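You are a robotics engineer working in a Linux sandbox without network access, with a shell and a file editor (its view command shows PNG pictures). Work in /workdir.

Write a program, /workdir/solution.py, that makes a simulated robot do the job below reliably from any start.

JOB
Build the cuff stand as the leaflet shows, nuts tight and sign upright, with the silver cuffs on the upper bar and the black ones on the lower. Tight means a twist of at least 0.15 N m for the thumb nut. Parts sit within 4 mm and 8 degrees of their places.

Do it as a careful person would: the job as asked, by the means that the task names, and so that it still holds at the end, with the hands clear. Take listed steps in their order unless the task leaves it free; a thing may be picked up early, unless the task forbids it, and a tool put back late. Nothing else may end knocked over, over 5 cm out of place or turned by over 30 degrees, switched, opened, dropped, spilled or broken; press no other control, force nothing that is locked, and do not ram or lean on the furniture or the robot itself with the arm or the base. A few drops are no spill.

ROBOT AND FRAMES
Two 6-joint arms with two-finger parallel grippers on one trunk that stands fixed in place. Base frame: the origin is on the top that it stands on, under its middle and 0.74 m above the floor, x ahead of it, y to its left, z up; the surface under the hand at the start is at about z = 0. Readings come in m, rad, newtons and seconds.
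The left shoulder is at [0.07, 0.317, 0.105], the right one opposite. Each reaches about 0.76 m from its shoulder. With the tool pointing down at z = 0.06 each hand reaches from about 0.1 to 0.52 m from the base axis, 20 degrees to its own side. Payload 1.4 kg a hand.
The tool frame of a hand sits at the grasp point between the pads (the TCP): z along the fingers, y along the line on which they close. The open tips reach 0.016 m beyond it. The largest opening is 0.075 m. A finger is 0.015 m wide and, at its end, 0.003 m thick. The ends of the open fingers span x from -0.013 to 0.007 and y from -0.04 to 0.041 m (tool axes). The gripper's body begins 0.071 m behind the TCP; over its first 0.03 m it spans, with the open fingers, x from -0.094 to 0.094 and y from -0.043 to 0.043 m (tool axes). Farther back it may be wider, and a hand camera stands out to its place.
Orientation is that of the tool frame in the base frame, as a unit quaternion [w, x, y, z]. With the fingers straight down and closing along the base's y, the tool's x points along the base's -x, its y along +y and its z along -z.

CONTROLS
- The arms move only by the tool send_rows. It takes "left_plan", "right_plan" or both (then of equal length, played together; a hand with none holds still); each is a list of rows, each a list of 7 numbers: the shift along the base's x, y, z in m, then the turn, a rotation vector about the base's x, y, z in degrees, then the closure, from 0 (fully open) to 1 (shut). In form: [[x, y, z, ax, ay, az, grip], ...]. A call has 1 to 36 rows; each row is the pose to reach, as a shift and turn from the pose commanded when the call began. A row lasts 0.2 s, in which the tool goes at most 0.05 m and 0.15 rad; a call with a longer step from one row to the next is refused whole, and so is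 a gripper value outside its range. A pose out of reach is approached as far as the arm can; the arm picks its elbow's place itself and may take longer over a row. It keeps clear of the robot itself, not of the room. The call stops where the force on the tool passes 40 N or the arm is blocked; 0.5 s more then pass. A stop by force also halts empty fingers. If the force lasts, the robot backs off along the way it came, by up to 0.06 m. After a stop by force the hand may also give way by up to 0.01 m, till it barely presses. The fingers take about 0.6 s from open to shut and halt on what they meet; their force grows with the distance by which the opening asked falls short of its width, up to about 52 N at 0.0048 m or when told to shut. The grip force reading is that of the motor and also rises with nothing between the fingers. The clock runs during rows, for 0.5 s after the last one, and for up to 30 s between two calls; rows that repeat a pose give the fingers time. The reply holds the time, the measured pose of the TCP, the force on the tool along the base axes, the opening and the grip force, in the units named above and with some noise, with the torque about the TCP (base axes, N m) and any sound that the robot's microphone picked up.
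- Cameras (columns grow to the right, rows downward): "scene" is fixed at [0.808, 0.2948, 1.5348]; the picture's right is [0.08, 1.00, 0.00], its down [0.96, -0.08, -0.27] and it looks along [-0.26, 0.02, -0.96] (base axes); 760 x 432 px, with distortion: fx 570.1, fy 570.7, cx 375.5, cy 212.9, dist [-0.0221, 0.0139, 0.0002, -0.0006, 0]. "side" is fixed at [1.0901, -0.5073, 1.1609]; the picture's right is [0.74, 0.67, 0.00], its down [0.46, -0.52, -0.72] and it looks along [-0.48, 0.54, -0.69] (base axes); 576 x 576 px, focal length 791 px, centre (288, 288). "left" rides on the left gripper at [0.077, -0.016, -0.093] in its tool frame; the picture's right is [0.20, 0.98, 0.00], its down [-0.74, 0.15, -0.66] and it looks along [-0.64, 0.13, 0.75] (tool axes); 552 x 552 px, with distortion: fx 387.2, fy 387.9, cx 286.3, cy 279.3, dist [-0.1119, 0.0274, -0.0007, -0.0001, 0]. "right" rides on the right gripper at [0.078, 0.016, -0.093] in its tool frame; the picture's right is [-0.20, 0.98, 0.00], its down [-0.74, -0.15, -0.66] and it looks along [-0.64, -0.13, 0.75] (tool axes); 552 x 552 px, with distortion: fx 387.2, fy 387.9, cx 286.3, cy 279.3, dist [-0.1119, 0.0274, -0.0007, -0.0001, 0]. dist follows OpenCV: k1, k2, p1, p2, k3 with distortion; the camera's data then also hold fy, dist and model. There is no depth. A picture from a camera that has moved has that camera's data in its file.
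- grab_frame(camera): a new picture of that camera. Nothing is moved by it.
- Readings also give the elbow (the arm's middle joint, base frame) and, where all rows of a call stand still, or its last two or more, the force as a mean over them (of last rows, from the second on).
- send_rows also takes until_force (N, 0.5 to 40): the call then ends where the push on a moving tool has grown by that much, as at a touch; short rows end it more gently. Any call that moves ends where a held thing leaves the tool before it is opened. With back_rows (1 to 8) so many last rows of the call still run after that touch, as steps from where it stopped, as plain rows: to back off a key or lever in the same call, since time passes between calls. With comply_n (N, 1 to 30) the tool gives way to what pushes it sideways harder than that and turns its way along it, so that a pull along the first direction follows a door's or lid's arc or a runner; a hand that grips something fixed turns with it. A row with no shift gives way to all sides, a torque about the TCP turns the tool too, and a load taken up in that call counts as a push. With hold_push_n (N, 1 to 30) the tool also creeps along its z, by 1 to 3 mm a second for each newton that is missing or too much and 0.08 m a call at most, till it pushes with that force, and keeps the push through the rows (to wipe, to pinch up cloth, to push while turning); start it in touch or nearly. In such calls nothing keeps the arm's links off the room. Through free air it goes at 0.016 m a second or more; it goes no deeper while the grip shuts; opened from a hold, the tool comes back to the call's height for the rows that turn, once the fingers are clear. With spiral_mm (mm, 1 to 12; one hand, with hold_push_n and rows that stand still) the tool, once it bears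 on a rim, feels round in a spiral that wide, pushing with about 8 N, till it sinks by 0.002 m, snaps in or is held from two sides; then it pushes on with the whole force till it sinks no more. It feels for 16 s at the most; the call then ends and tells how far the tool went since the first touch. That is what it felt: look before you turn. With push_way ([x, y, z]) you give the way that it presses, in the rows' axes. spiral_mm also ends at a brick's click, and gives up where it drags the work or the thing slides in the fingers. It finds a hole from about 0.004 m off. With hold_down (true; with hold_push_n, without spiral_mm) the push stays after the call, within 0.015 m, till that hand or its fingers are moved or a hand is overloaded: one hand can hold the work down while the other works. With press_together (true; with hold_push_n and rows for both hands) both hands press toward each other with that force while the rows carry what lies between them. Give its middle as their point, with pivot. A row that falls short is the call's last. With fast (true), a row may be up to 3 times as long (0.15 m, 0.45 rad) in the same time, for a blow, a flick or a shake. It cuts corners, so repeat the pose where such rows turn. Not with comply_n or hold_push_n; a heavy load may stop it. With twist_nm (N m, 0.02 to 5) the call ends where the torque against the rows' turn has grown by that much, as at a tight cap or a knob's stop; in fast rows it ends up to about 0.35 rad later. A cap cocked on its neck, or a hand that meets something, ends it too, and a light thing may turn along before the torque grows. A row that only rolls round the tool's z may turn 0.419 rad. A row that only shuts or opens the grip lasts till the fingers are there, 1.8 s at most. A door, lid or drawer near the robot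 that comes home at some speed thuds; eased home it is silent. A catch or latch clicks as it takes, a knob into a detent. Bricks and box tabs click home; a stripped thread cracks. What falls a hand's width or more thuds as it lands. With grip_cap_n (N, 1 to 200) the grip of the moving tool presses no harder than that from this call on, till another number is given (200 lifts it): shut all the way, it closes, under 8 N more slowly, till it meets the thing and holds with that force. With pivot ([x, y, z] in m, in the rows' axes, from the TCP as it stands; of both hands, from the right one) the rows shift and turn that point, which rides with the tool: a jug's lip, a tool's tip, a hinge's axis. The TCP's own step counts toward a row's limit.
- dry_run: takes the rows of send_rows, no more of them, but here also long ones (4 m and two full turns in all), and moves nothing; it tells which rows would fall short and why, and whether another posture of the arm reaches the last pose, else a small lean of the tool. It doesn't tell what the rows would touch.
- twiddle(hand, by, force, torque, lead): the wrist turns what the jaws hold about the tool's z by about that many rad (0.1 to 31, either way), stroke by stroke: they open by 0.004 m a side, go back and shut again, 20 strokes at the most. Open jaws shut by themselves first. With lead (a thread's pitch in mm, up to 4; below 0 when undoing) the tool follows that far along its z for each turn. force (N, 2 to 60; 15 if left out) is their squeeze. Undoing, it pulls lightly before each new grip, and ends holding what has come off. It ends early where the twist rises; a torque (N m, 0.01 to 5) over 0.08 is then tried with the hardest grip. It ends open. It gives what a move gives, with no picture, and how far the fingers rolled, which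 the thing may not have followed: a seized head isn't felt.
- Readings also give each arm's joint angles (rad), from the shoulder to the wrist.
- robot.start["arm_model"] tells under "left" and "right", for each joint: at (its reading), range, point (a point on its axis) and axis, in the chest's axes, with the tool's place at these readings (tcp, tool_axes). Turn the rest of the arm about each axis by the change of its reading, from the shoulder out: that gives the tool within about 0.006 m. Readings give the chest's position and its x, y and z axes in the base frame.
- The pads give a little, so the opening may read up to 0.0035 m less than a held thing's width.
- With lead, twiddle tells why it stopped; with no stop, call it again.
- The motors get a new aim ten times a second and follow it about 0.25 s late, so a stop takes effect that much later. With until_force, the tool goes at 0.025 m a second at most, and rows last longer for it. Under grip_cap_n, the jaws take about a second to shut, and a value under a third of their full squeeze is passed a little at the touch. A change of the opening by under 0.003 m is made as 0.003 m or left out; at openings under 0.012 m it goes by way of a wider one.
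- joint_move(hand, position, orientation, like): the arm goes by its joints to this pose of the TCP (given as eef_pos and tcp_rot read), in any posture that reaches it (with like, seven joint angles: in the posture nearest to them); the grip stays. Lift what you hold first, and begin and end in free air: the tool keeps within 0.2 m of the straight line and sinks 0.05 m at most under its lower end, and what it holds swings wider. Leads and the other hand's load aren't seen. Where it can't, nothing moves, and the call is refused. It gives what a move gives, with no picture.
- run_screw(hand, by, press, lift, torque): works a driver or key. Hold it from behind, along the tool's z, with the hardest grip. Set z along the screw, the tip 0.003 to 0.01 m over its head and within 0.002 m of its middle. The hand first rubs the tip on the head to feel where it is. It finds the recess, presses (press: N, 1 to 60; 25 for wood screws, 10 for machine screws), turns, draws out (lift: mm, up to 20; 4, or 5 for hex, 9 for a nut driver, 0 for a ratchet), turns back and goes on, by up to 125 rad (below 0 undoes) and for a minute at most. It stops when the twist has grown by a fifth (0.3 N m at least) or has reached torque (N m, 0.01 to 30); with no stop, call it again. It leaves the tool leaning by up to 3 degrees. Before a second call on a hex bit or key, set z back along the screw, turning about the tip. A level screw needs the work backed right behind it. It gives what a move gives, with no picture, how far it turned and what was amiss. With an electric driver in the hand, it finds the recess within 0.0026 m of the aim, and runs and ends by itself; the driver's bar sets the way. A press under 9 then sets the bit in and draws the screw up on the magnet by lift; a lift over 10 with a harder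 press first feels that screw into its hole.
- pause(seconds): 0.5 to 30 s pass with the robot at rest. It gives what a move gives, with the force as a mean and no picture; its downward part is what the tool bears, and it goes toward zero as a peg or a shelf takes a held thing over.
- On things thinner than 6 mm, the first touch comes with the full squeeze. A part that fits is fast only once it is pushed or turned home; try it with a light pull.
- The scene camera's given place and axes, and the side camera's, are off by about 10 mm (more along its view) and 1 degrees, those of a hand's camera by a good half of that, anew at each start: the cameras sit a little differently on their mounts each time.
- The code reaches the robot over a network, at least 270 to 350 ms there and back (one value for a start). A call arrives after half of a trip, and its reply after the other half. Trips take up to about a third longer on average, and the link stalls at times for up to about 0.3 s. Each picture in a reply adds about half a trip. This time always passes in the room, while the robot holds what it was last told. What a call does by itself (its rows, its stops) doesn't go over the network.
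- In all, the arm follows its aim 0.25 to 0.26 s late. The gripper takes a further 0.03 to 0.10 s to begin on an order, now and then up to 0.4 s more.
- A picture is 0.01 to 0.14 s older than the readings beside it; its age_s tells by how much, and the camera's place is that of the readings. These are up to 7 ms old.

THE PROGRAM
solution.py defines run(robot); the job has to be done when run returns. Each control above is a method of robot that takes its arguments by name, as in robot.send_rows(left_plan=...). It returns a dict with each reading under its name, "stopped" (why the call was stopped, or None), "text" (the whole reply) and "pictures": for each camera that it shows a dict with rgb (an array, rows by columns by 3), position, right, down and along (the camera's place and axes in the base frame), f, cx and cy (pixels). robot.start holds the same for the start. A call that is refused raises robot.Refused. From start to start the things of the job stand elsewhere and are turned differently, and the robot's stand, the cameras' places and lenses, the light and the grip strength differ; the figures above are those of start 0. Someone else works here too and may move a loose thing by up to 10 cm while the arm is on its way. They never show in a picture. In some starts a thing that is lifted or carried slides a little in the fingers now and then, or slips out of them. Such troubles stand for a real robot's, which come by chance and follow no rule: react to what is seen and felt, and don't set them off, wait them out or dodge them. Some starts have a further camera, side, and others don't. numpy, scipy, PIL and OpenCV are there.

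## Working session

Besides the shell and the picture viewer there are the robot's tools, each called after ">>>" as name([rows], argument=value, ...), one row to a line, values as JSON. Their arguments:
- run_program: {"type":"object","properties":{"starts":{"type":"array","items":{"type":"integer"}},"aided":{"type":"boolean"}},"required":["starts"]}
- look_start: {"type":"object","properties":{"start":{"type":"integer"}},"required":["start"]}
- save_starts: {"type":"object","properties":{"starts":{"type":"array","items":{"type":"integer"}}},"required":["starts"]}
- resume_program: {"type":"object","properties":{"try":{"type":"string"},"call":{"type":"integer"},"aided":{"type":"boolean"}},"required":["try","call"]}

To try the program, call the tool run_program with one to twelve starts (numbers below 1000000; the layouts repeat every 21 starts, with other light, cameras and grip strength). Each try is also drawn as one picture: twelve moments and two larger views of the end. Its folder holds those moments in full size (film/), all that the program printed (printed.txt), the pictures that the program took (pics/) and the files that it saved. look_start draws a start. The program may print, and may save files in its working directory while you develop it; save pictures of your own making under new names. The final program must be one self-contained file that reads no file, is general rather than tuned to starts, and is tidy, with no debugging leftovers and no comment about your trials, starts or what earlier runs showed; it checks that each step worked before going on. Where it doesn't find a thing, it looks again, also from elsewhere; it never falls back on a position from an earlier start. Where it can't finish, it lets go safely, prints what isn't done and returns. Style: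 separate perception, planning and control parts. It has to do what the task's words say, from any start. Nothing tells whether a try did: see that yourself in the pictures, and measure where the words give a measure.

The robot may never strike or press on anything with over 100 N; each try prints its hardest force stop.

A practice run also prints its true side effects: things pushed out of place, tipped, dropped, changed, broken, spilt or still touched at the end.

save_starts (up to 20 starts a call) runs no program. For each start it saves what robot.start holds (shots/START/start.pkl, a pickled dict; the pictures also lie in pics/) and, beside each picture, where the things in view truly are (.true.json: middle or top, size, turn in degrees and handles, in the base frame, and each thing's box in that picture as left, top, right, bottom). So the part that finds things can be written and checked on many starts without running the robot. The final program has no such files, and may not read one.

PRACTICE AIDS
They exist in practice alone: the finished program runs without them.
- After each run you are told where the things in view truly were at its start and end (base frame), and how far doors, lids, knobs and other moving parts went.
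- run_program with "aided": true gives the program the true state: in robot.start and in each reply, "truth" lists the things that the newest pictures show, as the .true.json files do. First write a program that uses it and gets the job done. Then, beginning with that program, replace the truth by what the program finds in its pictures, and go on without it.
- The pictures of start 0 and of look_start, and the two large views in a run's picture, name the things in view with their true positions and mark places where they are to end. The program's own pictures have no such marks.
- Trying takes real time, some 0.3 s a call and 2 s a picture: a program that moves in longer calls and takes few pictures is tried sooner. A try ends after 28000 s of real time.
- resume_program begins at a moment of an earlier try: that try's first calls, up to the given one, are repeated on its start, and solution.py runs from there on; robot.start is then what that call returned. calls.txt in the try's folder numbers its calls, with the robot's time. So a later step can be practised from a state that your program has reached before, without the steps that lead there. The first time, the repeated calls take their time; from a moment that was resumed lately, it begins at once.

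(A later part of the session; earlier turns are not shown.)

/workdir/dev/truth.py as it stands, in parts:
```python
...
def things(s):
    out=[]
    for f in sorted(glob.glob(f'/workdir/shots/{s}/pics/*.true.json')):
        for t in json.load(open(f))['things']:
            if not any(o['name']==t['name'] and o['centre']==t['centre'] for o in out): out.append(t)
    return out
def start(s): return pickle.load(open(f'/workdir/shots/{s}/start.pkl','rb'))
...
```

View /workdir/dev/m0.png

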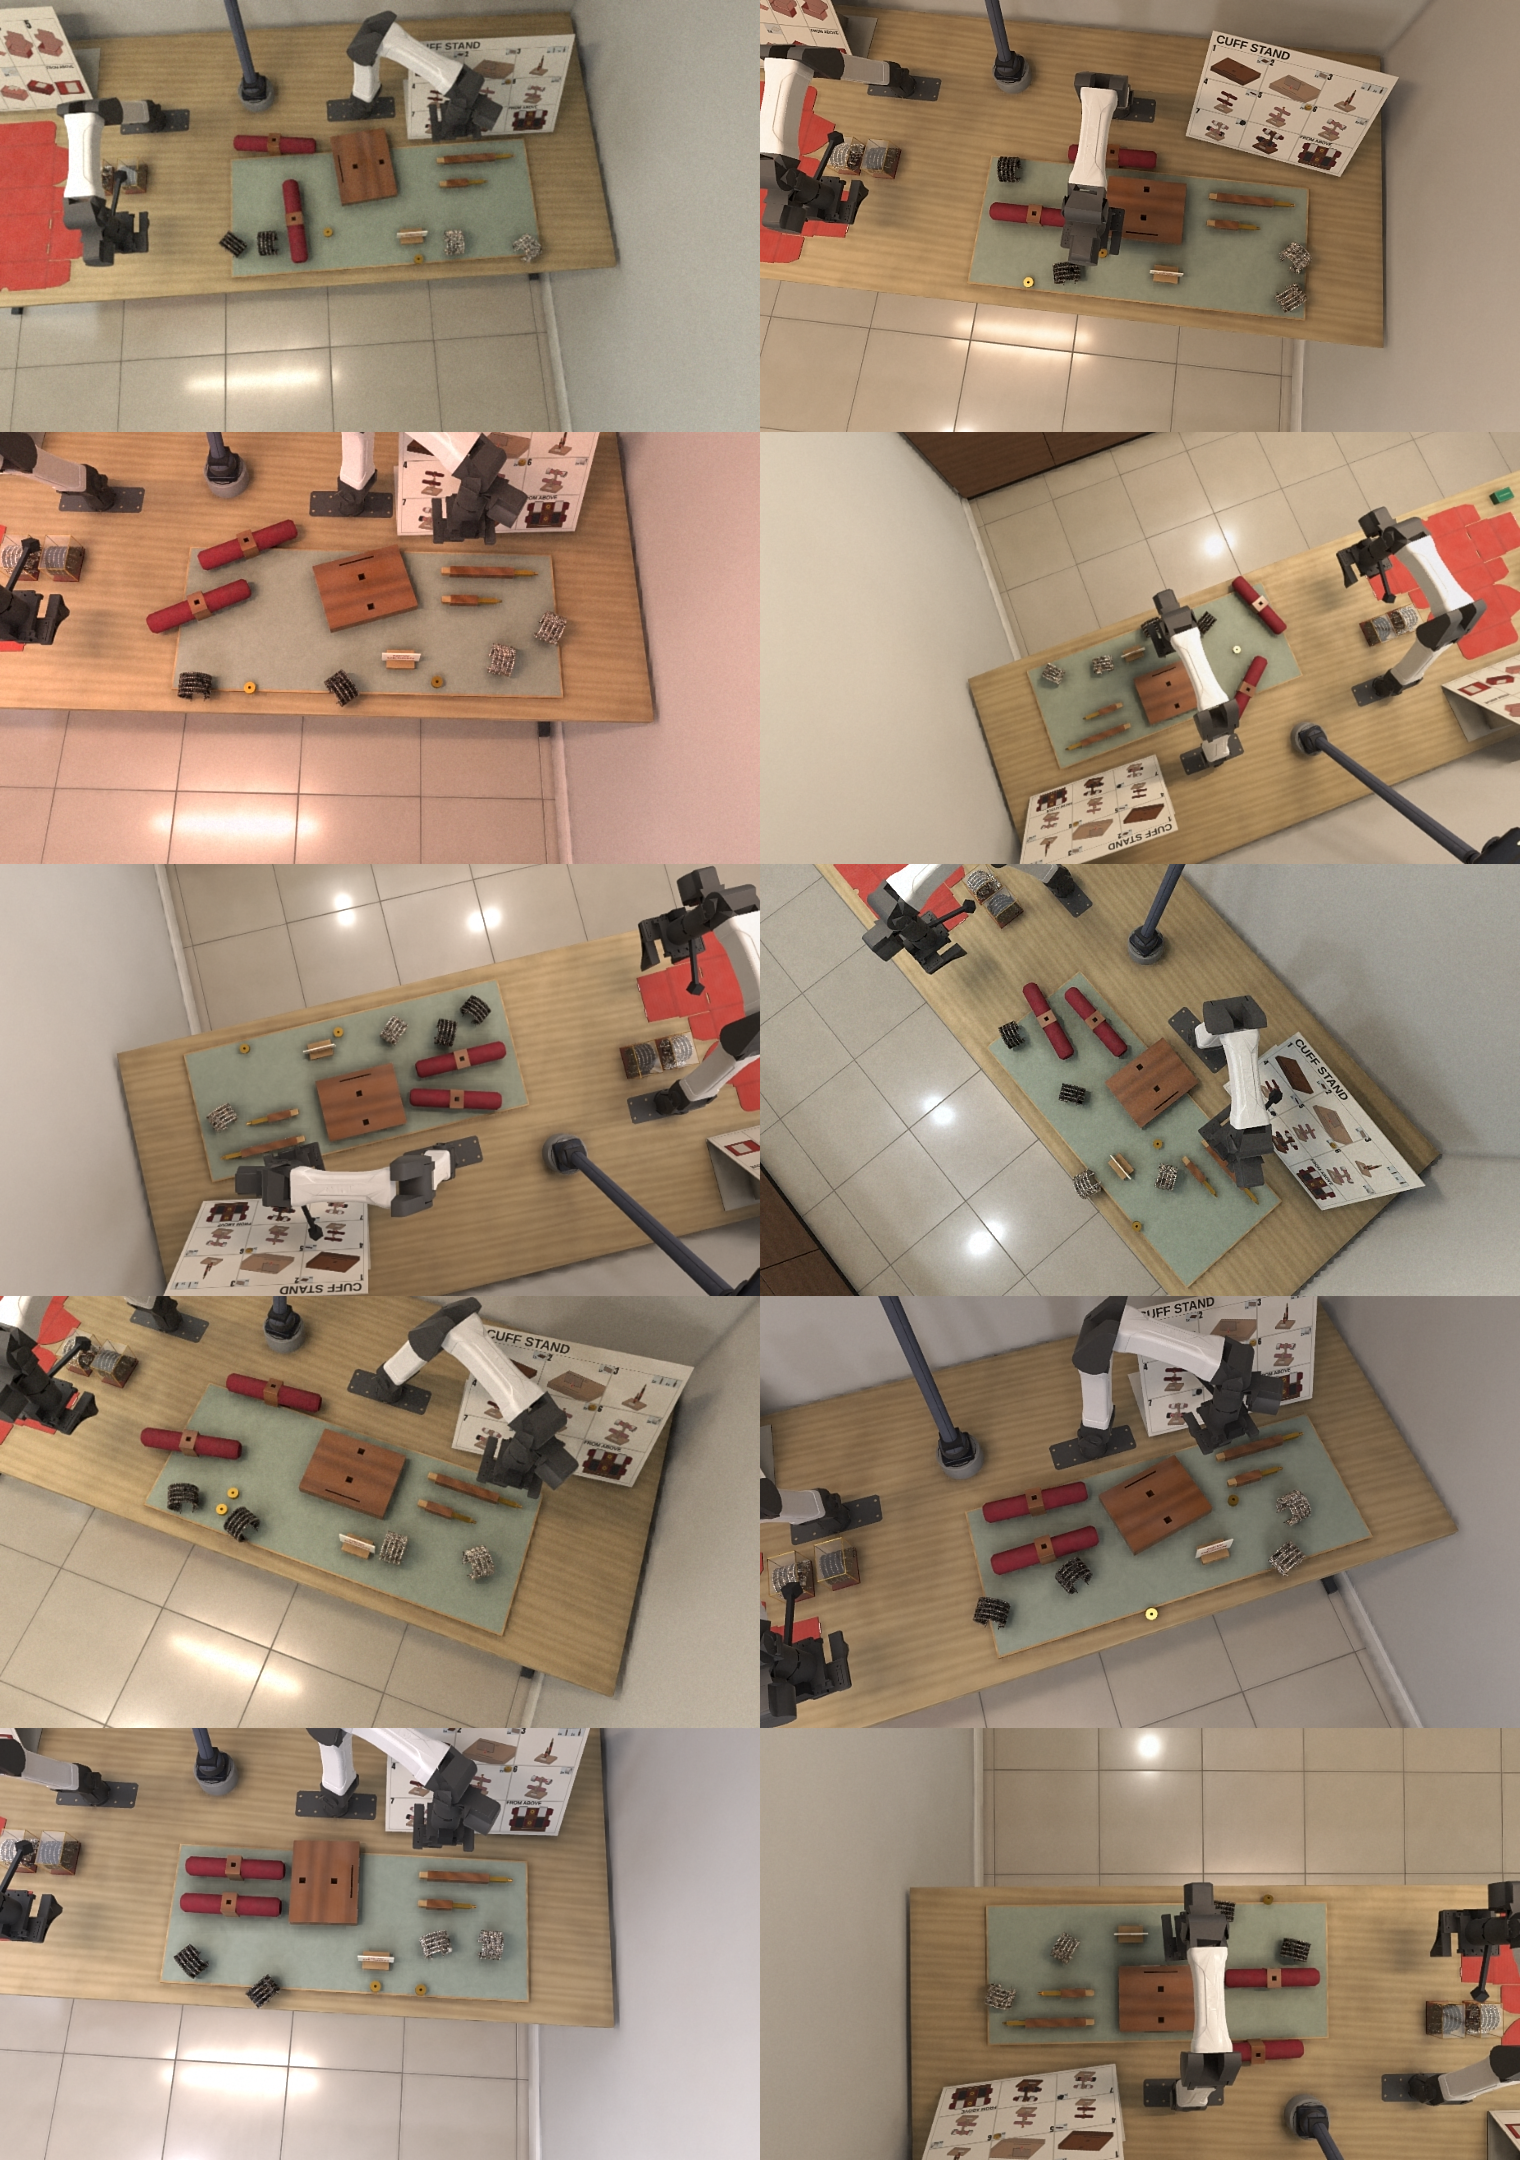

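View /workdir/dev/m1.png

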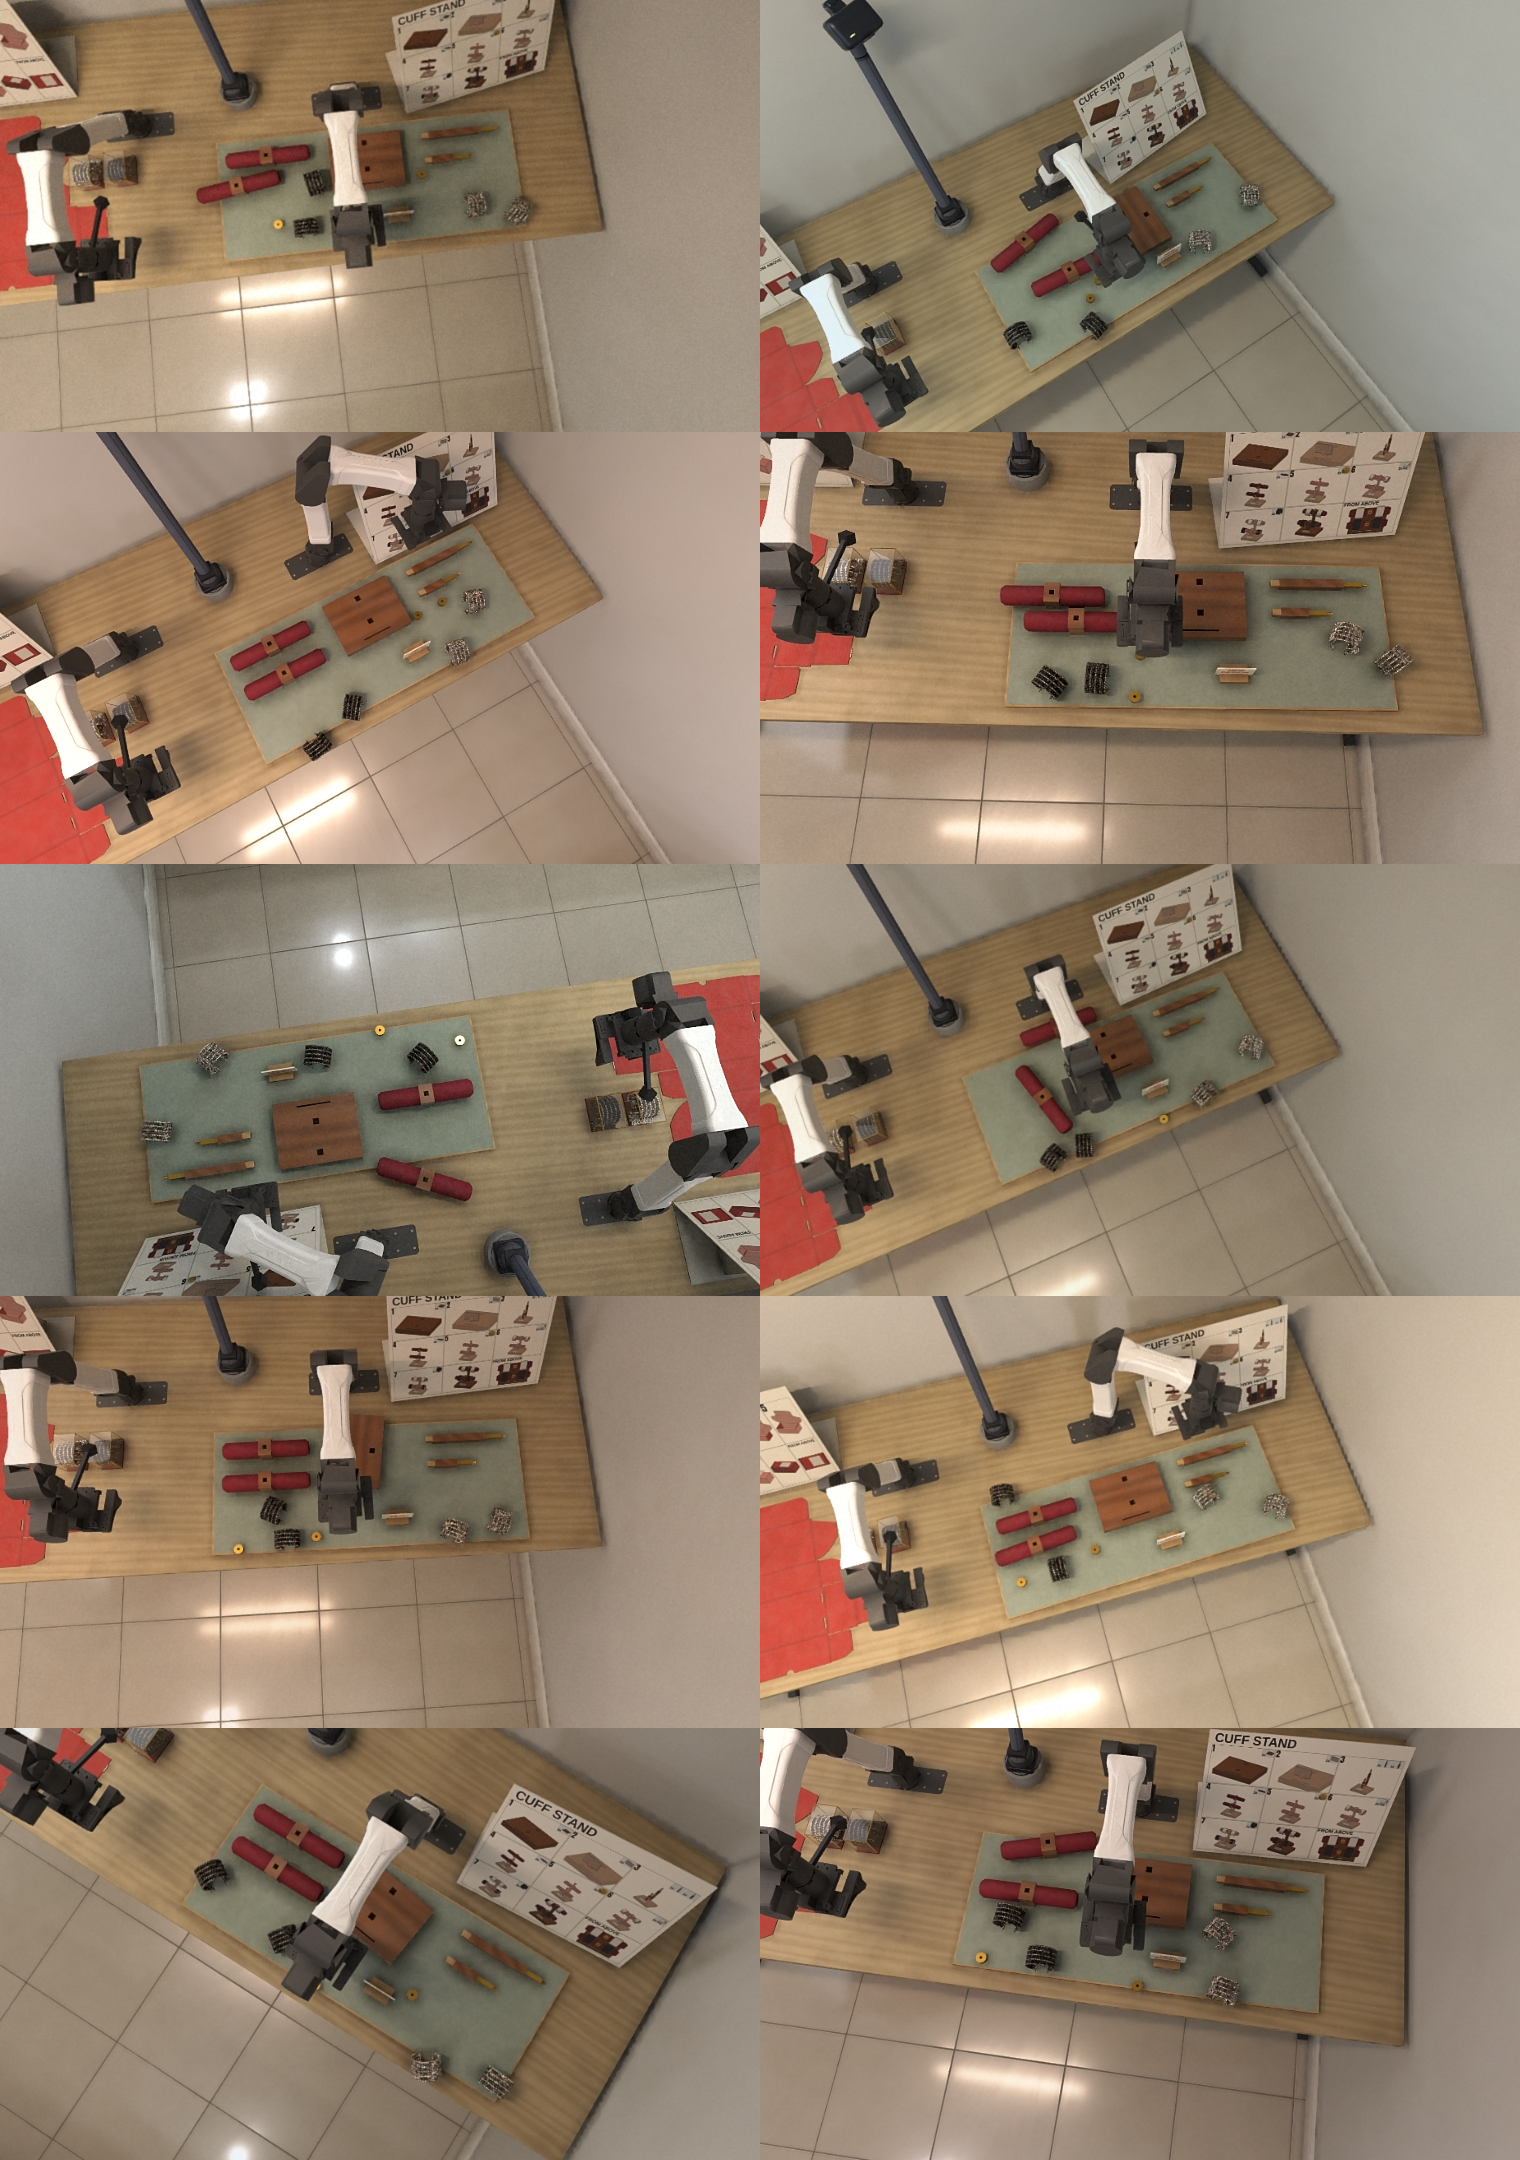

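```bash
cd /workdir; cat > dev/kin.py <<'E'
import numpy as np
from scipy.spatial.transform import Rotation as Rot
class Arm:
    def __init__(s,m,chest):
        idx=[i for i in range(7) if np.linalg.norm(m['axis'][i])>0.5]
        s.idx=idx
        s.q0=np.array(m['at'])[idx]; s.lim=np.array(m['range'])[idx]
        s.p=np.array(m['point'])[idx]+chest; s.a=np.array(m['axis'])[idx]; s.a/=np.linalg.norm(s.a,axis=1)[:,None]
        s.t0=np.array(m['tcp'])+chest; s.R0=Rot.from_matrix(np.array(m['tool_axes']).T).as_matrix()
    def fk(s,q,full=False):
        R=np.eye(3);t=np.zeros(3);P=[];A=[]
        for i in range(6):
            P.append(R@s.p[i]+t);A.append(R@s.a[i])
            Ri=Rot.from_rotvec(s.a[i]*(q[i]-s.q0[i])).as_matrix()
            t=t+R@(s.p[i]-Ri@s.p[i]);R=R@Ri
        if full: return R@s.t0+t,R@s.R0,np.array(P),np.array(A)
        return R@s.t0+t,R@s.R0
    def ik(s,p,R,q,it=60):
        q=np.array(q,float)
        for _ in range(it):
            t,Rc,P,A=s.fk(q,True)
            e=np.r_[p-t,0.2*Rot.from_matrix(R@Rc.T).as_rotvec()]
            if np.linalg.norm(e)<1e-5: break
            J=np.vstack([np.cross(A,t-P).T,0.2*A.T])
            dq=np.linalg.solve(J.T@J+1e-5*np.eye(6),J.T@e)
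            dq*=min(1,0.4/np.abs(dq).max())
            q=np.clip(q+dq,s.lim[:,0],s.lim[:,1])
        return q,np.linalg.norm(e)
E
python3 - <<'E'
import sys; sys.path.insert(0,'dev')
from kin import *; from truth import *
np.set_printoptions(precision=4,suppress=True)
for s in (0,1,5):
  d=start(s)
  for h in ('left','right'):
    A=Arm(d['arm_model'][h],np.array(d['chest position']))
    t,R,P,Ax=A.fk(np.array([0,0,np.pi/2,0,np.pi/2,0]),True)
    print(s,h,t,R.T.ravel());
    if s==0: print(np.c_[P,Ax],A.lim)
for s in range(42):
    try: d=start(s)
    except: continue
    T=things(s)
    g=lambda n:[t for t in T if t['name']==n]
    print(s,list(d['pictures'])[3:],'board',g('green work board')[0]['centre'][:2],g('green work board')[0]['yaw'],'base',[(t['centre'][:2],t['yaw']) for t in g('stand base')],'leaf',[(t['centre'][:2],t['yaw']) for t in g('cuff stand leaflet')], sorted(set(t['name'] for t in T)-{'green work board','stand base','cuff stand leaflet','short post','tall post','velvet bar','thumb nut','silver cuff','black polish cuff','cream sign','sign holder','boxed cuff'}))
E
```

```text
0 left [0.5654 0.3    0.3851] [ 0.0003  0.     -1.     -0.      1.      0.      1.      0.      0.0003]
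[[ 0.0601  0.2999  0.064   0.      0.     -1.    ]
 [ 0.0801  0.2999  0.1049 -0.0001  1.      0.    ]
 [ 0.08    0.2999  0.369  -0.0001  1.      0.    ]
 [ 0.325   0.2999  0.429  -0.0001  1.     -0.    ]
 [ 0.399   0.2999  0.4685 -0.0002 -0.      1.    ]
 [ 0.4343  0.3     0.429  -1.     -0.     -0.0003]] [[-2.5831  3.0194]
 [-1.5359  2.0595]
 [ 0.0349  3.0543]
 [-1.5359  1.5359]
 [ 0.0349  3.1067]
 [-2.0595  2.0595]]
0 right [ 0.5653 -0.3     0.385 ] [ 0.0001  0.0001 -1.     -0.      1.      0.0001  1.      0.      0.0001]
[[ 0.0601 -0.3001  0.064   0.      0.      1.    ]
 [ 0.0801 -0.3001  0.1049 -0.0001  1.      0.    ]
 [ 0.08   -0.3001  0.3689 -0.0001  1.     -0.    ]
 [ 0.325  -0.3     0.429  -0.0001  1.     -0.    ]
 [ 0.399  -0.3001  0.4685  0.0001  0.     -1.    ]
 [ 0.4343 -0.3001  0.429   1.      0.      0.0002]] [[-2.5831  3.0194]
 [-1.5359  2.0595]
 [ 0.0349  3.0543]
 [-1.5359  1.5359]
 [ 0.0349  3.1067]
 [-2.0595  2.0595]]
1 left [0.5652 0.3    0.3849] [-0.0001  0.     -1.     -0.0002  1.      0.      1.      0.0002 -0.0001]
1 right [ 0.5652 -0.3     0.385 ] [ 0.     -0.     -1.      0.0001  1.     -0.      1.     -0.0001  0.    ]
5 left [0.5652 0.2999 0.385 ] [-0.0001 -0.0001 -1.      0.0001  1.     -0.0001  1.     -0.0001 -0.0001]
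5 right [ 0.5651 -0.3002  0.385 ] [ 0.      0.     -1.      0.0001  1.      0.      1.     -0.0001  0.    ]
0 ['side'] board [0.36, 0.343] 91.0 base [([0.247, 0.296], 7.0)] leaf [([0.072, 0.639], 89.0)] []
1 ['side'] board [0.405, 0.4] 90.0 base [([0.345, 0.4], 90.0)] leaf [] []
2 ['side'] board [0.355, 0.35] 90.0 base [([0.286, 0.338], -72.0)] leaf [([0.036, 0.616], 93.0)] []
3 ['side'] board [0.355, 0.35] 90.0 base [([0.295, 0.35], 90.0)] leaf [] []
4 ['side'] board [0.307, 0.471] 90.0 base [([0.247, 0.471], 90.0)] leaf [([-0.039, 0.736], 79.0)] []
5 ['side'] board [0.355, 0.35] 90.0 base [([0.243, 0.305], 177.0)] leaf [([0.014, 0.653], 87.0)] []Traceback (most recent call last):
  File "<stdin>", line 16, in <module>
IndexError: list index out of range
```

```bash
cd /workdir; python3 - <<'E'
import sys; sys.path.insert(0,'dev')
from kin import *; from truth import *
np.set_printoptions(precision=4,suppress=True)
for s in range(40):
    d=start(s)
    T=things(s)
    g=lambda n:[t for t in T if t['name']==n]
    f=lambda n:[(t['centre'][:2],t['yaw']) for t in g(n)]
    print(s,list(d['pictures'])[3:],'board',f('green work board'),'base',f('stand base'),'leaf',f('cuff stand leaflet'),'sign',f('cream sign'), sorted(set(t['name'] for t in T)-{'green work board','stand base','cuff stand leaflet','short post','tall post','velvet bar','thumb nut','silver cuff','black polish cuff','cream sign','sign holder','boxed cuff'}))
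print()
for s in range(21):
    T=things(s)
    g=lambda n:[t for t in T if t['name']==n]
    f=lambda n:[(t['centre'],int(t['yaw']),t['tilt']) for t in g(n)]
    print(s,'tall',f('tall post'),'short',f('short post'),'\n   bars',f('velvet bar'),'nuts',f('thumb nut'),'\n   sil',f('silver cuff'),'blk',f('black polish cuff'))
E
```

```text
0 ['side'] board [([0.36, 0.343], 91.0)] base [([0.247, 0.296], 7.0)] leaf [([0.072, 0.639], 89.0)] sign [([0.454, 0.414], 91.0)] []
1 ['side'] board [([0.405, 0.4], 90.0)] base [([0.345, 0.4], 90.0)] leaf [] sign [([0.5, 0.47], 90.0)] []
2 ['side'] board [([0.355, 0.35], 90.0)] base [([0.286, 0.338], -72.0)] leaf [([0.036, 0.616], 93.0)] sign [([0.45, 0.42], 90.0)] []
3 ['side'] board [([0.355, 0.35], 90.0)] base [([0.295, 0.35], 90.0)] leaf [] sign [([0.45, 0.42], 90.0)] []
4 ['side'] board [([0.307, 0.471], 90.0)] base [([0.247, 0.471], 90.0)] leaf [([-0.039, 0.736], 79.0)] sign [([0.402, 0.542], 90.0)] []
5 ['side'] board [([0.355, 0.35], 90.0)] base [([0.243, 0.305], 177.0)] leaf [([0.014, 0.653], 87.0)] sign [([0.45, 0.42], 90.0)] []
6 ['side'] board [] base [([0.302, 0.299], 90.0)] leaf [([0.035, 0.686], 97.0)] sign [([0.457, 0.369], 90.0)] []
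7 ['side'] board [([0.305, 0.4], 90.0)] base [([0.256, 0.388], -77.0)] leaf [([-0.009, 0.648], 87.0)] sign [([0.4, 0.47], 90.0)] []
8 ['side'] board [([0.355, 0.35], 90.0)] base [([0.271, 0.291], -178.0)] leaf [([0.023, 0.632], 92.0)] sign [([0.45, 0.42], 90.0)] []
9 ['side'] board [([0.356, 0.358], 90.0)] base [([0.296, 0.358], 90.0)] leaf [] sign [([0.451, 0.429], 90.0)] []
10 ['side'] board [([0.309, 0.335], 90.0)] base [([0.249, 0.336], 90.0)] leaf [] sign [([0.405, 0.405], 90.0)] []
11 ['side'] board [([0.355, 0.4], 90.0)] base [([0.306, 0.435], -1.0)] leaf [] sign [([0.45, 0.47], 90.0)] []
12 ['side'] board [([0.355, 0.333], 90.0)] base [([0.295, 0.333], 90.0)] leaf [([0.07, 0.645], 90.0)] sign [([0.45, 0.403], 90.0)] []
13 ['side'] board [([0.408, 0.412], 91.0)] base [([0.348, 0.412], 91.0)] leaf [] sign [([0.502, 0.483], 91.0)] []
14 ['side'] board [([0.409, 0.398], 90.0)] base [([0.349, 0.398], 90.0)] leaf [([0.07, 0.625], 92.0)] sign [([0.504, 0.469], 90.0)] []
15 ['side'] board [([0.358, 0.399], 90.0)] base [([0.298, 0.399], 90.0)] leaf [] sign [([0.453, 0.47], 90.0)] []
16 ['side'] board [([0.365, 0.353], 90.0)] base [([0.272, 0.316], -8.0)] leaf [] sign [([0.46, 0.422], 90.0)] []
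17 ['side'] board [([0.367, 0.322], 92.0)] base [([0.307, 0.321], 92.0)] leaf [([0.036, 0.65], 91.0)] sign [([0.46, 0.395], 92.0)] []
18 ['side'] board [([0.355, 0.35], 90.0)] base [([0.297, 0.322], 83.0)] leaf [] sign [([0.45, 0.42], 90.0)] []
19 ['side'] board [([0.355, 0.35], 90.0)] base [([0.295, 0.35], 90.0)] leaf [] sign [([0.45, 0.42], 90.0)] []
20 ['side'] board [([0.355, 0.4], 90.0)] base [([0.306, 0.349], 180.0)] leaf [] sign [([0.45, 0.47], 90.0)] []
21 ['side'] board [([0.36, 0.343], 91.0)] base [([0.247, 0.296], 7.0)] leaf [([0.072, 0.639], 89.0)] sign [([0.454, 0.414], 91.0)] []
22 ['side'] board [([0.405, 0.4], 90.0)] base [([0.345, 0.4], 90.0)] leaf [] sign [([0.5, 0.47], 90.0)] []
23 ['side'] board [([0.355, 0.35], 90.0)] base [([0.286, 0.338], -72.0)] leaf [([0.036, 0.616], 93.0)] sign [([0.45, 0.42], 90.0)] []
24 ['side'] board [([0.355, 0.35], 90.0)] base [([0.295, 0.35], 90.0)] leaf [] sign [([0.45, 0.42], 90.0)] []
25 ['side'] board [([0.307, 0.471], 90.0)] base [([0.247, 0.471], 90.0)] leaf [([-0.039, 0.736], 79.0)] sign [([0.402, 0.542], 90.0)] []
26 ['side'] board [([0.355, 0.35], 90.0)] base [([0.243, 0.305], 177.0)] leaf [([0.014, 0.653], 87.0)] sign [([0.45, 0.42], 90.0)] []
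27 ['side'] board [] base [([0.302, 0.299], 90.0)] leaf [([0.035, 0.686], 97.0)] sign [([0.457, 0.369], 90.0)] []
28 ['side'] board [([0.305, 0.4], 90.0)] base [([0.256, 0.388], -77.0)] leaf [([-0.009, 0.648], 87.0)] sign [([0.4, 0.47], 90.0)] []
29 ['side'] board [([0.355, 0.35], 90.0)] base [([0.271, 0.291], -178.0)] leaf [([0.023, 0.632], 92.0)] sign [([0.45, 0.42], 90.0)] []
30 ['side'] board [([0.356, 0.358], 90.0)] base [([0.296, 0.358], 90.0)] leaf [] sign [([0.451, 0.429], 90.0)] []
31 ['side'] board [([0.309, 0.335], 90.0)] base [([0.249, 0.336], 90.0)] leaf [] sign [([0.405, 0.405], 90.0)] []
32 ['side'] board [([0.355, 0.4], 90.0)] base [([0.306, 0.435], -1.0)] leaf [] sign [([0.45, 0.47], 90.0)] []
33 ['side'] board [([0.355, 0.333], 90.0)] base [([0.295, 0.333], 90.0)] leaf [([0.07, 0.645], 90.0)] sign [([0.45, 0.403], 90.0)] []
34 ['side'] board [([0.408, 0.412], 91.0)] base [([0.348, 0.412], 91.0)] leaf [] sign [([0.502, 0.483], 91.0)] []
35 ['side'] board [([0.409, 0.398], 90.0)] base [([0.349, 0.398], 90.0)] leaf [([0.07, 0.625], 92.0)] sign [([0.504, 0.469], 90.0)] []
36 ['side'] board [([0.358, 0.399], 90.0)] base [([0.298, 0.399], 90.0)] leaf [] sign [([0.453, 0.47], 90.0)] []
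37 ['side'] board [([0.365, 0.353], 90.0)] base [([0.272, 0.316], -8.0)] leaf [] sign [([0.46, 0.422], 90.0)] []
38 ['side'] board [([0.367, 0.322], 92.0)] base [([0.307, 0.321], 92.0)] leaf [([0.036, 0.65], 91.0)] sign [([0.46, 0.395], 92.0)] []
39 ['side'] board [([0.355, 0.35], 90.0)] base [([0.297, 0.322], 83.0)] leaf [] sign [([0.45, 0.42], 90.0)] []

0 tall [([0.242, 0.613, 0.019], -7, 90)] short [([0.313, 0.571, 0.019], -63, 90)] 
   bars [([0.166, 0.052, 0.027], 84, 12), ([0.394, 0.102, 0.032], 6, 0)] nuts [([0.518, 0.427, 0.015], -145, 0), ([0.428, 0.189, 0.015], -6, 0)] 
   sil [([0.483, 0.523, 0.04], 90, 0), ([0.513, 0.716, 0.04], -57, 0)] blk [([0.45, -0.063, 0.04], 140, 0), ([0.453, 0.029, 0.04], 91, 0)]
1 tall [([0.29, 0.671, 0.019], -19, 90)] short [([0.36, 0.629, 0.019], -72, 90)] 
   bars [([0.211, 0.303, 0.027], -89, 12), ([0.39, 0.13, 0.032], 90, 0)] nuts [([0.464, 0.307, 0.015], -63, 0), ([0.557, 0.135, 0.015], -125, 0)] 
   sil [([0.428, 0.781, 0.04], -44, 0), ([0.526, 0.774, 0.04], -141, 0)] blk [([0.525, 0.229, 0.04], 14, 0), ([0.279, 0.044, 0.04], 94, 0)]
2 tall [([0.24, 0.621, 0.019], -13, 90)] short [([0.31, 0.579, 0.019], -71, 90)] 
   bars [([0.19, 0.071, 0.032], 114, 0), ([0.342, -0.022, 0.032], 115, 0)] nuts [([0.498, 0.498, 0.015], -150, 0), ([0.52, 0.101, 0.015], 131, 0)] 
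   sil [([0.452, 0.633, 0.04], -101, 0), ([0.377, 0.744, 0.04], -114, 0)] blk [([0.524, -0.009, 0.04], -178, 0), ([0.521, 0.297, 0.04], 128, 0)]
3 tall [([0.24, 0.621, 0.019], -18, 90)] short [([0.31, 0.579, 0.019], -75, 90)] 
   bars [([0.212, 0.126, 0.032], 131, 0), ([0.45, -0.019, 0.032], -161, 0)] nuts [([0.341, 0.101, 0.015], -57, 0), ([0.399, 0.247, 0.015], 89, 0)] 
   sil [([0.449, 0.523, 0.04], -10, 0), ([0.479, 0.681, 0.04], 133, 0)] blk [([0.457, 0.167, 0.04], -151, 0), ([0.505, 0.332, 0.04], -174, 0)]
4 tall [([0.192, 0.742, 0.019], -16, 90)] short [([0.262, 0.7, 0.019], -72, 90)] 
   bars [([0.199, 0.238, 0.032], 74, 0), ([0.293, 0.201, 0.032], 90, 0)] nuts [([0.435, 0.487, 0.015], -91, 0), ([0.451, 0.731, 0.015], -87, 0)] 
   sil [([0.404, 0.348, 0.04], 42, 0), ([0.29, 0.818, 0.04], -157, 0)] blk [([0.368, 0.223, 0.04], 65, 0), ([0.405, 0.136, 0.04], 126, 0)]
5 tall [([0.24, 0.621, 0.019], -4, 90)] short [([0.31, 0.579, 0.019], -57, 90)] 
   bars [([0.25, 0.08, 0.032], 90, 0), ([0.347, -0.007, 0.032], -101, 0)] nuts [([0.338, 0.439, 0.015], -105, 0), ([0.519, 0.564, 0.015], -57, 0)] 
   sil [([0.378, 0.517, 0.04], 125, 0), ([0.546, 0.396, 0.036], 169, 16)] blk [([0.425, 0.192, 0.04], 36, 0), ([0.446, -0.039, 0.04], 165, 0)]
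6 tall [([0.248, 0.57, 0.019], -16, 90)] short [([0.317, 0.528, 0.019], -75, 90)] 
   bars [([0.174, 0.049, 0.028], 95, 14), ([0.364, -0.074, 0.032], 101, 0)] nuts [([0.482, 0.056, 0.015], -101, 0), ([0.438, 0.063, 0.015], 94, 0)] 
   sil [([0.44, 0.446, 0.04], -88, 0), ([0.409, 0.623, 0.04], -51, 0)] blk [([0.503, 0.12, 0.04], -110, 0), ([0.492, -0.028, 0.04], -156, 0)]
7 tall [([0.19, 0.671, 0.019], -15, 90)] short [([0.26, 0.629, 0.019], -73, 90)] 
   bars [([0.174, 0.138, 0.032], -94, 0), ([0.29, 0.13, 0.032], 90, 0)] nuts [([0.484, 0.301, 0.011], -5, 28), ([0.3, 0.558, 0.015], 23, 0)] 
   sil [([0.469, 0.607, 0.04], 21, 0), ([0.366, 0.669, 0.04], 99, 0)] blk [([0.366, 0.172, 0.04], 23, 0), ([0.389, -0.006, 0.04], 153, 0)]
8 tall [([0.24, 0.621, 0.019], -8, 90)] short [([0.31, 0.579, 0.019], -67, 90)] 
   bars [([0.25, 0.08, 0.032], 90, 0), ([0.34, 0.08, 0.032], 90, 0)] nuts [([0.509, 0.422, 0.015], -47, 0), ([0.511, 0.524, 0.015], -102, 0)] 
   sil [([0.41, 0.553, 0.04], 19, 0), ([0.404, 0.676, 0.04], 88, 0)] blk [([0.537, 0.175, 0.038], -135, 18), ([0.478, 0.008, 0.04], -45, 0)]
9 tall [([0.24, 0.629, 0.019], -18, 90)] short [([0.31, 0.586, 0.019], -71, 90)] 
   bars [([0.164, 0.127, 0.027], 93, 13), ([0.343, 0.088, 0.032], 90, 0)] nuts [([0.534, 0.089, 0.012], 60, 40), ([0.413, 0.237, 0.015], 150, 0)] 
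   sil [([0.418, 0.584, 0.04], -121, 0), ([0.306, 0.739, 0.04], 162, 0)] blk [([0.504, 0.212, 0.04], 173, 0), ([0.41, 0.031, 0.04], 165, 0)]
10 tall [([0.196, 0.607, 0.019], -15, 90)] short [([0.266, 0.564, 0.019], -71, 90)] 
   bars [([0.203, 0.066, 0.032], 90, 0), ([0.276, -0.021, 0.032], 97, 0)] nuts [([0.392, 0.074, 0.015], -179, 0), ([0.302, 0.483, 0.015], -17, 0)] 
   sil [([0.407, 0.613, 0.04], -89, 0), ([0.439, 0.726, 0.04], 50, 0)] blk [([0.412, 0.152, 0.04], -179, 0), ([0.294, 0.188, 0.04], -78, 0)]
11 tall [([0.24, 0.671, 0.019], -22, 90)] short [([0.31, 0.629, 0.019], -74, 90)] 
   bars [([0.195, 0.142, 0.032], 103, 0), ([0.346, 0.205, 0.032], 87, 0)] nuts [([0.437, 0.216, 0.015], 147, 0), ([0.404, 0.263, 0.015], 22, 0)] 
   sil [([0.467, 0.567, 0.04], 149, 0), ([0.421, 0.783, 0.04], 60, 0)] blk [([0.516, 0.181, 0.04], 106, 0), ([0.43, -0.001, 0.04], 0, 0)]
12 tall [([0.24, 0.604, 0.019], -19, 90)] short [([0.31, 0.562, 0.019], -72, 90)] 
   bars [([0.25, 0.063, 0.032], 90, 0), ([0.34, 0.063, 0.032], 90, 0)] nuts [([0.362, 0.459, 0.015], -6, 0), ([0.359, 0.54, 0.015], -20, 0)] 
   sil [([0.508, 0.496, 0.04], -100, 0), ([0.406, 0.611, 0.04], -108, 0)] blk [([0.504, 0.179, 0.04], -127, 0), ([0.548, 0.053, 0.036], 11, 15)]
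13 tall [([0.29, 0.682, 0.019], -15, 90)] short [([0.361, 0.64, 0.019], -73, 90)] 
   bars [([0.336, 0.086, 0.032], 90, 0), ([0.396, 0.142, 0.032], 91, 0)] nuts [([0.557, 0.272, 0.015], 175, 0), ([0.462, 0.282, 0.015], 133, 0)] 
   sil [([0.423, 0.725, 0.04], 158, 0), ([0.473, 0.822, 0.04], 37, 0)] blk [([0.524, 0.191, 0.04], -94, 0), ([0.535, 0.094, 0.04], -34, 0)]
14 tall [([0.293, 0.669, 0.019], -21, 90)] short [([0.363, 0.627, 0.019], -74, 90)] 
   bars [([0.197, 0.164, 0.027], 64, 3), ([0.395, 0.128, 0.032], 90, 0)] nuts [([0.517, 0.02, 0.015], -177, 0), ([0.572, 0.212, 0.015], 148, 0)] 
   sil [([0.559, 0.626, 0.04], 45, 0), ([0.405, 0.775, 0.04], -13, 0)] blk [([0.525, 0.372, 0.04], -14, 0), ([0.483, 0.121, 0.04], 128, 0)]
15 tall [([0.242, 0.67, 0.019], -28, 90)] short [([0.313, 0.628, 0.019], -77, 90)] 
   bars [([0.166, 0.291, 0.027], 89, 13), ([0.356, 0.172, 0.032], -165, 0)] nuts [([0.402, 0.266, 0.015], -121, 0), ([0.538, 0.456, 0.011], -26, 26)] 
   sil [([0.455, 0.77, 0.04], 137, 0), ([0.527, 0.585, 0.04], 18, 0)] blk [([0.525, 0.226, 0.04], -111, 0), ([0.523, 0.138, 0.04], 29, 0)]
16 tall [([0.252, 0.625, 0.019], -7, 90)] short [([0.322, 0.582, 0.019], -66, 90)] 
   bars [([0.258, 0.084, 0.032], 90, 0), ([0.348, 0.083, 0.032], 90, 0)] nuts [([0.52, 0.005, 0.015], -87, 0), ([0.5, 0.208, 0.015], 16, 0)] 
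   sil [([0.509, 0.567, 0.04], 156, 0), ([0.491, 0.687, 0.04], 69, 0)] blk [([0.504, 0.135, 0.04], -179, 0), ([0.427, 0.101, 0.04], -115, 0)]
17 tall [([0.244, 0.59, 0.019], -9, 90)] short [([0.315, 0.55, 0.019], -67, 90)] 
   bars [([0.292, 0.052, 0.032], -88, 0), ([0.376, 0.032, 0.032], -85, 0)] nuts [([0.428, 0.185, 0.015], -60, 0), ([0.461, -0.032, 0.015], 111, 0)] 
   sil [([0.372, 0.525, 0.04], -159, 0), ([0.451, 0.706, 0.04], 142, 0)] blk [([0.456, 0.076, 0.04], 89, 0), ([0.207, -0.028, 0.04], 176, 0)]
18 tall [([0.24, 0.621, 0.019], -14, 90)] short [([0.31, 0.579, 0.019], -74, 90)] 
   bars [([0.25, 0.08, 0.032], 90, 0), ([0.34, 0.08, 0.032], 90, 0)] nuts [([0.515, 0.291, 0.015], 60, 0), ([0.419, 0.488, 0.015], -159, 0)] 
   sil [([0.536, 0.594, 0.038], -144, 18), ([0.485, 0.741, 0.04], 177, 0)] blk [([0.431, -0.036, 0.04], -121, 0), ([0.465, 0.182, 0.04], -126, 0)]
19 tall [([0.24, 0.621, 0.019], -14, 90)] short [([0.31, 0.579, 0.019], -73, 90)] 
   bars [([0.213, 0.105, 0.032], 105, 0), ([0.34, 0.08, 0.032], 90, 0)] nuts [([0.519, 0.36, 0.015], -161, 0), ([0.503, -0.003, 0.015], 33, 0)] 
   sil [([0.379, 0.528, 0.04], -35, 0), ([0.508, 0.55, 0.04], 166, 0)] blk [([0.49, 0.138, 0.04], 1, 0), ([0.404, 0.047, 0.04], -5, 0)]
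20 tall [([0.24, 0.671, 0.019], -8, 90)] short [([0.31, 0.629, 0.019], -77, 90)] 
   bars [([0.219, 0.068, 0.032], 115, 0), ([0.34, 0.13, 0.032], 90, 0)] nuts [([0.488, 0.148, 0.015], -136, 0), ([0.515, 0.398, 0.015], 19, 0)] 
   sil [([0.517, 0.55, 0.04], 12, 0), ([0.424, 0.773, 0.04], 59, 0)] blk [([0.458, 0.227, 0.04], 37, 0), ([0.502, 0.008, 0.04], -47, 0)]
```

```bash
cd /workdir; cat > solution.py <<'E'
import numpy as np, time
from scipy.spatial.transform import Rotation as Rot
def quat(R):
    x,y,z,w=Rot.from_matrix(R).as_quat(); return [float(w),float(x),float(y),float(z)]
DOWN=np.diag([-1.,1,-1])
def Rz(d): return Rot.from_euler('z',d,degrees=True).as_matrix()
def Ry(d): return Rot.from_euler('y',d,degrees=True).as_matrix()
def run(robot):
    print([a for a in dir(robot) if not a.startswith('_')])
    print(robot.start.keys())
    r=robot.send_rows(left_plan=[[0,0,0.04*i,0,0,0,0] for i in range(1,4)])
    print(r['text']); print(r.keys(), list(r.get('pictures',{})))
    def go(p,R):
        try:
            r=robot.joint_move(hand='left',position=[float(v) for v in p],orientation=quat(R))
            print(p,quat(R),r['text'])
        except robot.Refused as e:
            print('refused',p,e); return
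        r=robot.grab_frame(camera='left'); print(r['text'])
    go([0.25,0.55,0.22],Rz(150)@DOWN)
    r=robot.grab_frame(camera='scene')
    go([0.2,0.6,0.22],Ry(20)@Rz(165)@DOWN)
    go([0.2,0.66,0.2],Ry(20)@Rz(170)@DOWN)
    go([0.2,0.74,0.2],Ry(20)@Rz(175)@DOWN)
    go([0.22,0.74,0.12],Ry(20)@Rz(175)@DOWN)
    go([0.22,0.64,0.12],Ry(20)@Rz(170)@DOWN)
    go([0.22,0.52,0.12],Ry(20)@Rz(160)@DOWN)
    go([0.2,0.52,0.2],Ry(20)@Rz(160)@DOWN)
    r=robot.dry_run(left_plan=[[0,0,0.5,0,0,0,0]]); print(r)
E
```

```text
(no output)
```

>>> run_program(starts=[0], aided=true)

```text
start 0: the program ran to its end; ended at 8 s after 12 calls; force stops 0; side effects: none; picture: runs/004_start0/film.png
truly, at the start (base frame, m): stand base middle [0.247, 0.296, 0.022], turned 7.0 degrees; short post middle [0.313, 0.571, 0.019], turned -63.0 degrees; velvet bar middle [0.166, 0.052, 0.027], turned 84.0 degrees; black polish cuff middle [0.45, -0.063, 0.04], turned 140.0 degrees; black polish cuff middle [0.453, 0.029, 0.04], turned 91.0 degrees; tall post middle [0.242, 0.613, 0.019], turned -7.0 degrees; velvet bar middle [0.394, 0.102, 0.032], turned 6.0 degrees; silver cuff middle [0.483, 0.523, 0.04], turned 90.0 degrees; silver cuff middle [0.513, 0.716, 0.04], turned -57.0 degrees; cream sign middle [0.454, 0.414, 0.037], turned 91.0 degrees; thumb nut middle [0.518, 0.427, 0.015], turned -145.0 degrees; thumb nut middle [0.428, 0.189, 0.015], turned -6.0 degrees; cuff stand leaflet middle [0.072, 0.639, 0.133], turned 89.0 degrees; boxed cuff middle [0.235, -0.345, 0.034], turned 180.0 degrees; boxed cuff middle [0.235, -0.44, 0.034], turned 180.0 degrees; green work board middle [0.36, 0.343, 0.005], turned 91.0 degrees
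truly, at the end (base frame, m): stand base middle [0.247, 0.296, 0.022], turned 7.0 degrees; short post middle [0.313, 0.571, 0.019], turned -63.0 degrees; velvet bar middle [0.166, 0.052, 0.027], turned 84.0 degrees; black polish cuff middle [0.45, -0.063, 0.04], turned 140.0 degrees; black polish cuff middle [0.453, 0.029, 0.04], turned 91.0 degrees; tall post middle [0.242, 0.613, 0.019], turned -7.0 degrees; velvet bar middle [0.394, 0.102, 0.032], turned 6.0 degrees; silver cuff middle [0.483, 0.523, 0.04], turned 90.0 degrees; silver cuff middle [0.513, 0.716, 0.04], turned -57.0 degrees; cream sign middle [0.454, 0.414, 0.037], turned 91.0 degrees; thumb nut middle [0.518, 0.427, 0.015], turned -145.0 degrees; thumb nut middle [0.428, 0.189, 0.015], turned -6.0 degrees; cuff stand leaflet middle [0.072, 0.639, 0.133], turned 89.0 degrees; boxed cuff middle [0.235, -0.345, 0.034], turned 180.0 degrees; boxed cuff middle [0.235, -0.44, 0.034], turned 180.0 degrees; green work board middle [0.36, 0.343, 0.005], turned 91.0 degrees
st pose from here)', 'left hand would fall short': 'row 1 (row 1: joint 4 at its end (1 is at the shoulder); short by 0.499 m and 0.0 rad; no clear posture reaches the last pose from here)', 'truth': [{'name': 'stand base', 'centre': [0.247, 0.296, 0.022], 'size': [0.2, 0.156, 0.026], 'yaw': 7.0, 'tilt': 0, 'foot_top_z': [0.009, 0.035]}, {'name': 'short post', 'centre': [0.313, 0.571, 0.019], 'size': [0.02, 0.02, 0.135], 'yaw': -63.0, 'tilt': 90, 'foot_top_z': [0.009, 0.029]}, {'name': 'velvet bar', 'centre': [0.166, 0.052, 0.027], 'size': [0.228, 0.046, 0.046], 'yaw': 84.0, 'tilt': 12, 'foot_top_z': [0.0, 0.054]}, {'name': 'black polish cuff', 'centre': [0.45, -0.063, 0.04], 'size': [0.045, 0.065, 0.062], 'yaw': 140.0, 'tilt': 0, 'foot_top_z':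 [0.009, 0.071]}, {'name': 'black polish cuff', 'centre': [0.453, 0.029, 0.04], 'size': [0.045, 0.065, 0.062], 'yaw': 91.0, 'tilt': 0, 'foot_top_z': [0.009, 0.071]}, {'name': 'tall post', 'centre': [0.242, 0.613, 0.019], 'size': [0.02, 0.02, 0.22], 'yaw': -7.0, 'tilt': 90, 'foot_top_z': [0.009, 0.029]}, {'name': 'velvet bar', 'centre': [0.394, 0.102, 0.032], 'size': [0.228, 0.046, 0.046], 'yaw': 6.0, 'tilt': 0, 'foot_top_z': [0.009, 0.055]}, {'name': 'silver cuff', 'centre': [0.483, 0.523, 0.04], 'size': [0.045, 0.065, 0.062], 'yaw': 90.0, 'tilt': 0, 'foot_top_z': [0.009, 0.071]}, {'name': 'silver cuff', 'centre': [0.513, 0.716, 0.04], 'size': [0.045, 0.065, 0.062], 'yaw': -57.0, 'tilt': 0, 'foot_top_z': [0.009, 0.071]}, {'name': 'cream sign', 'centre': [0.454, 0.414, 0.037], 'size': [0.08, 0.003, 0.045], 'yaw': 91.0, 'tilt': 0, 'foot_top_z': [0.014, 0.059]}, {'name': 'thumb nut', 'centre': [0.518, 0.427, 0.015], 'size': [0.024, 0.023, 0.012], 'yaw': -145.0, 'tilt': 0, 'foot_top_z': [0.009, 0.021]}, {'name': 'thumb nut', 'centre': [0.428, 0.189, 0.015], 'size': [0.024, 0.023, 0.012], 'yaw': -6.0, 'tilt': 0, 'foot_top_z': [0.009, 0.021]}, {'name': 'cuff stand leaflet', 'centre': [0.072, 0.639, 0.133], 'size': [0.42, 0.193, 0.265], 'yaw': 89.0, 'tilt': 0, 'foot_top_z': [0.0, 0.265]}, {'name': 'boxed cuff', 'centre': [0.235, -0.345, 0.034], 'size': [0.084, 0.058, 0.068], 'yaw': 180.0, 'tilt': 0, 'foot_top_z': [0.0, 0.068]}, {'name': 'boxed cuff', 'centre': [0.235, -0.44, 0.034], 'size': [0.084, 0.058, 0.068], 'yaw': 180.0, 'tilt': 0, 'foot_top_z': [0.0, 0.068]}, {'name': 'green work board', 'centre': [0.36, 0.343, 0.005], 'size': [0.84, 0.34, 0.009], 'yaw': 91.0, 'tilt': 0, 'foot_top_z': [0.0, 0.009]}], 'pictures': {}}
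```

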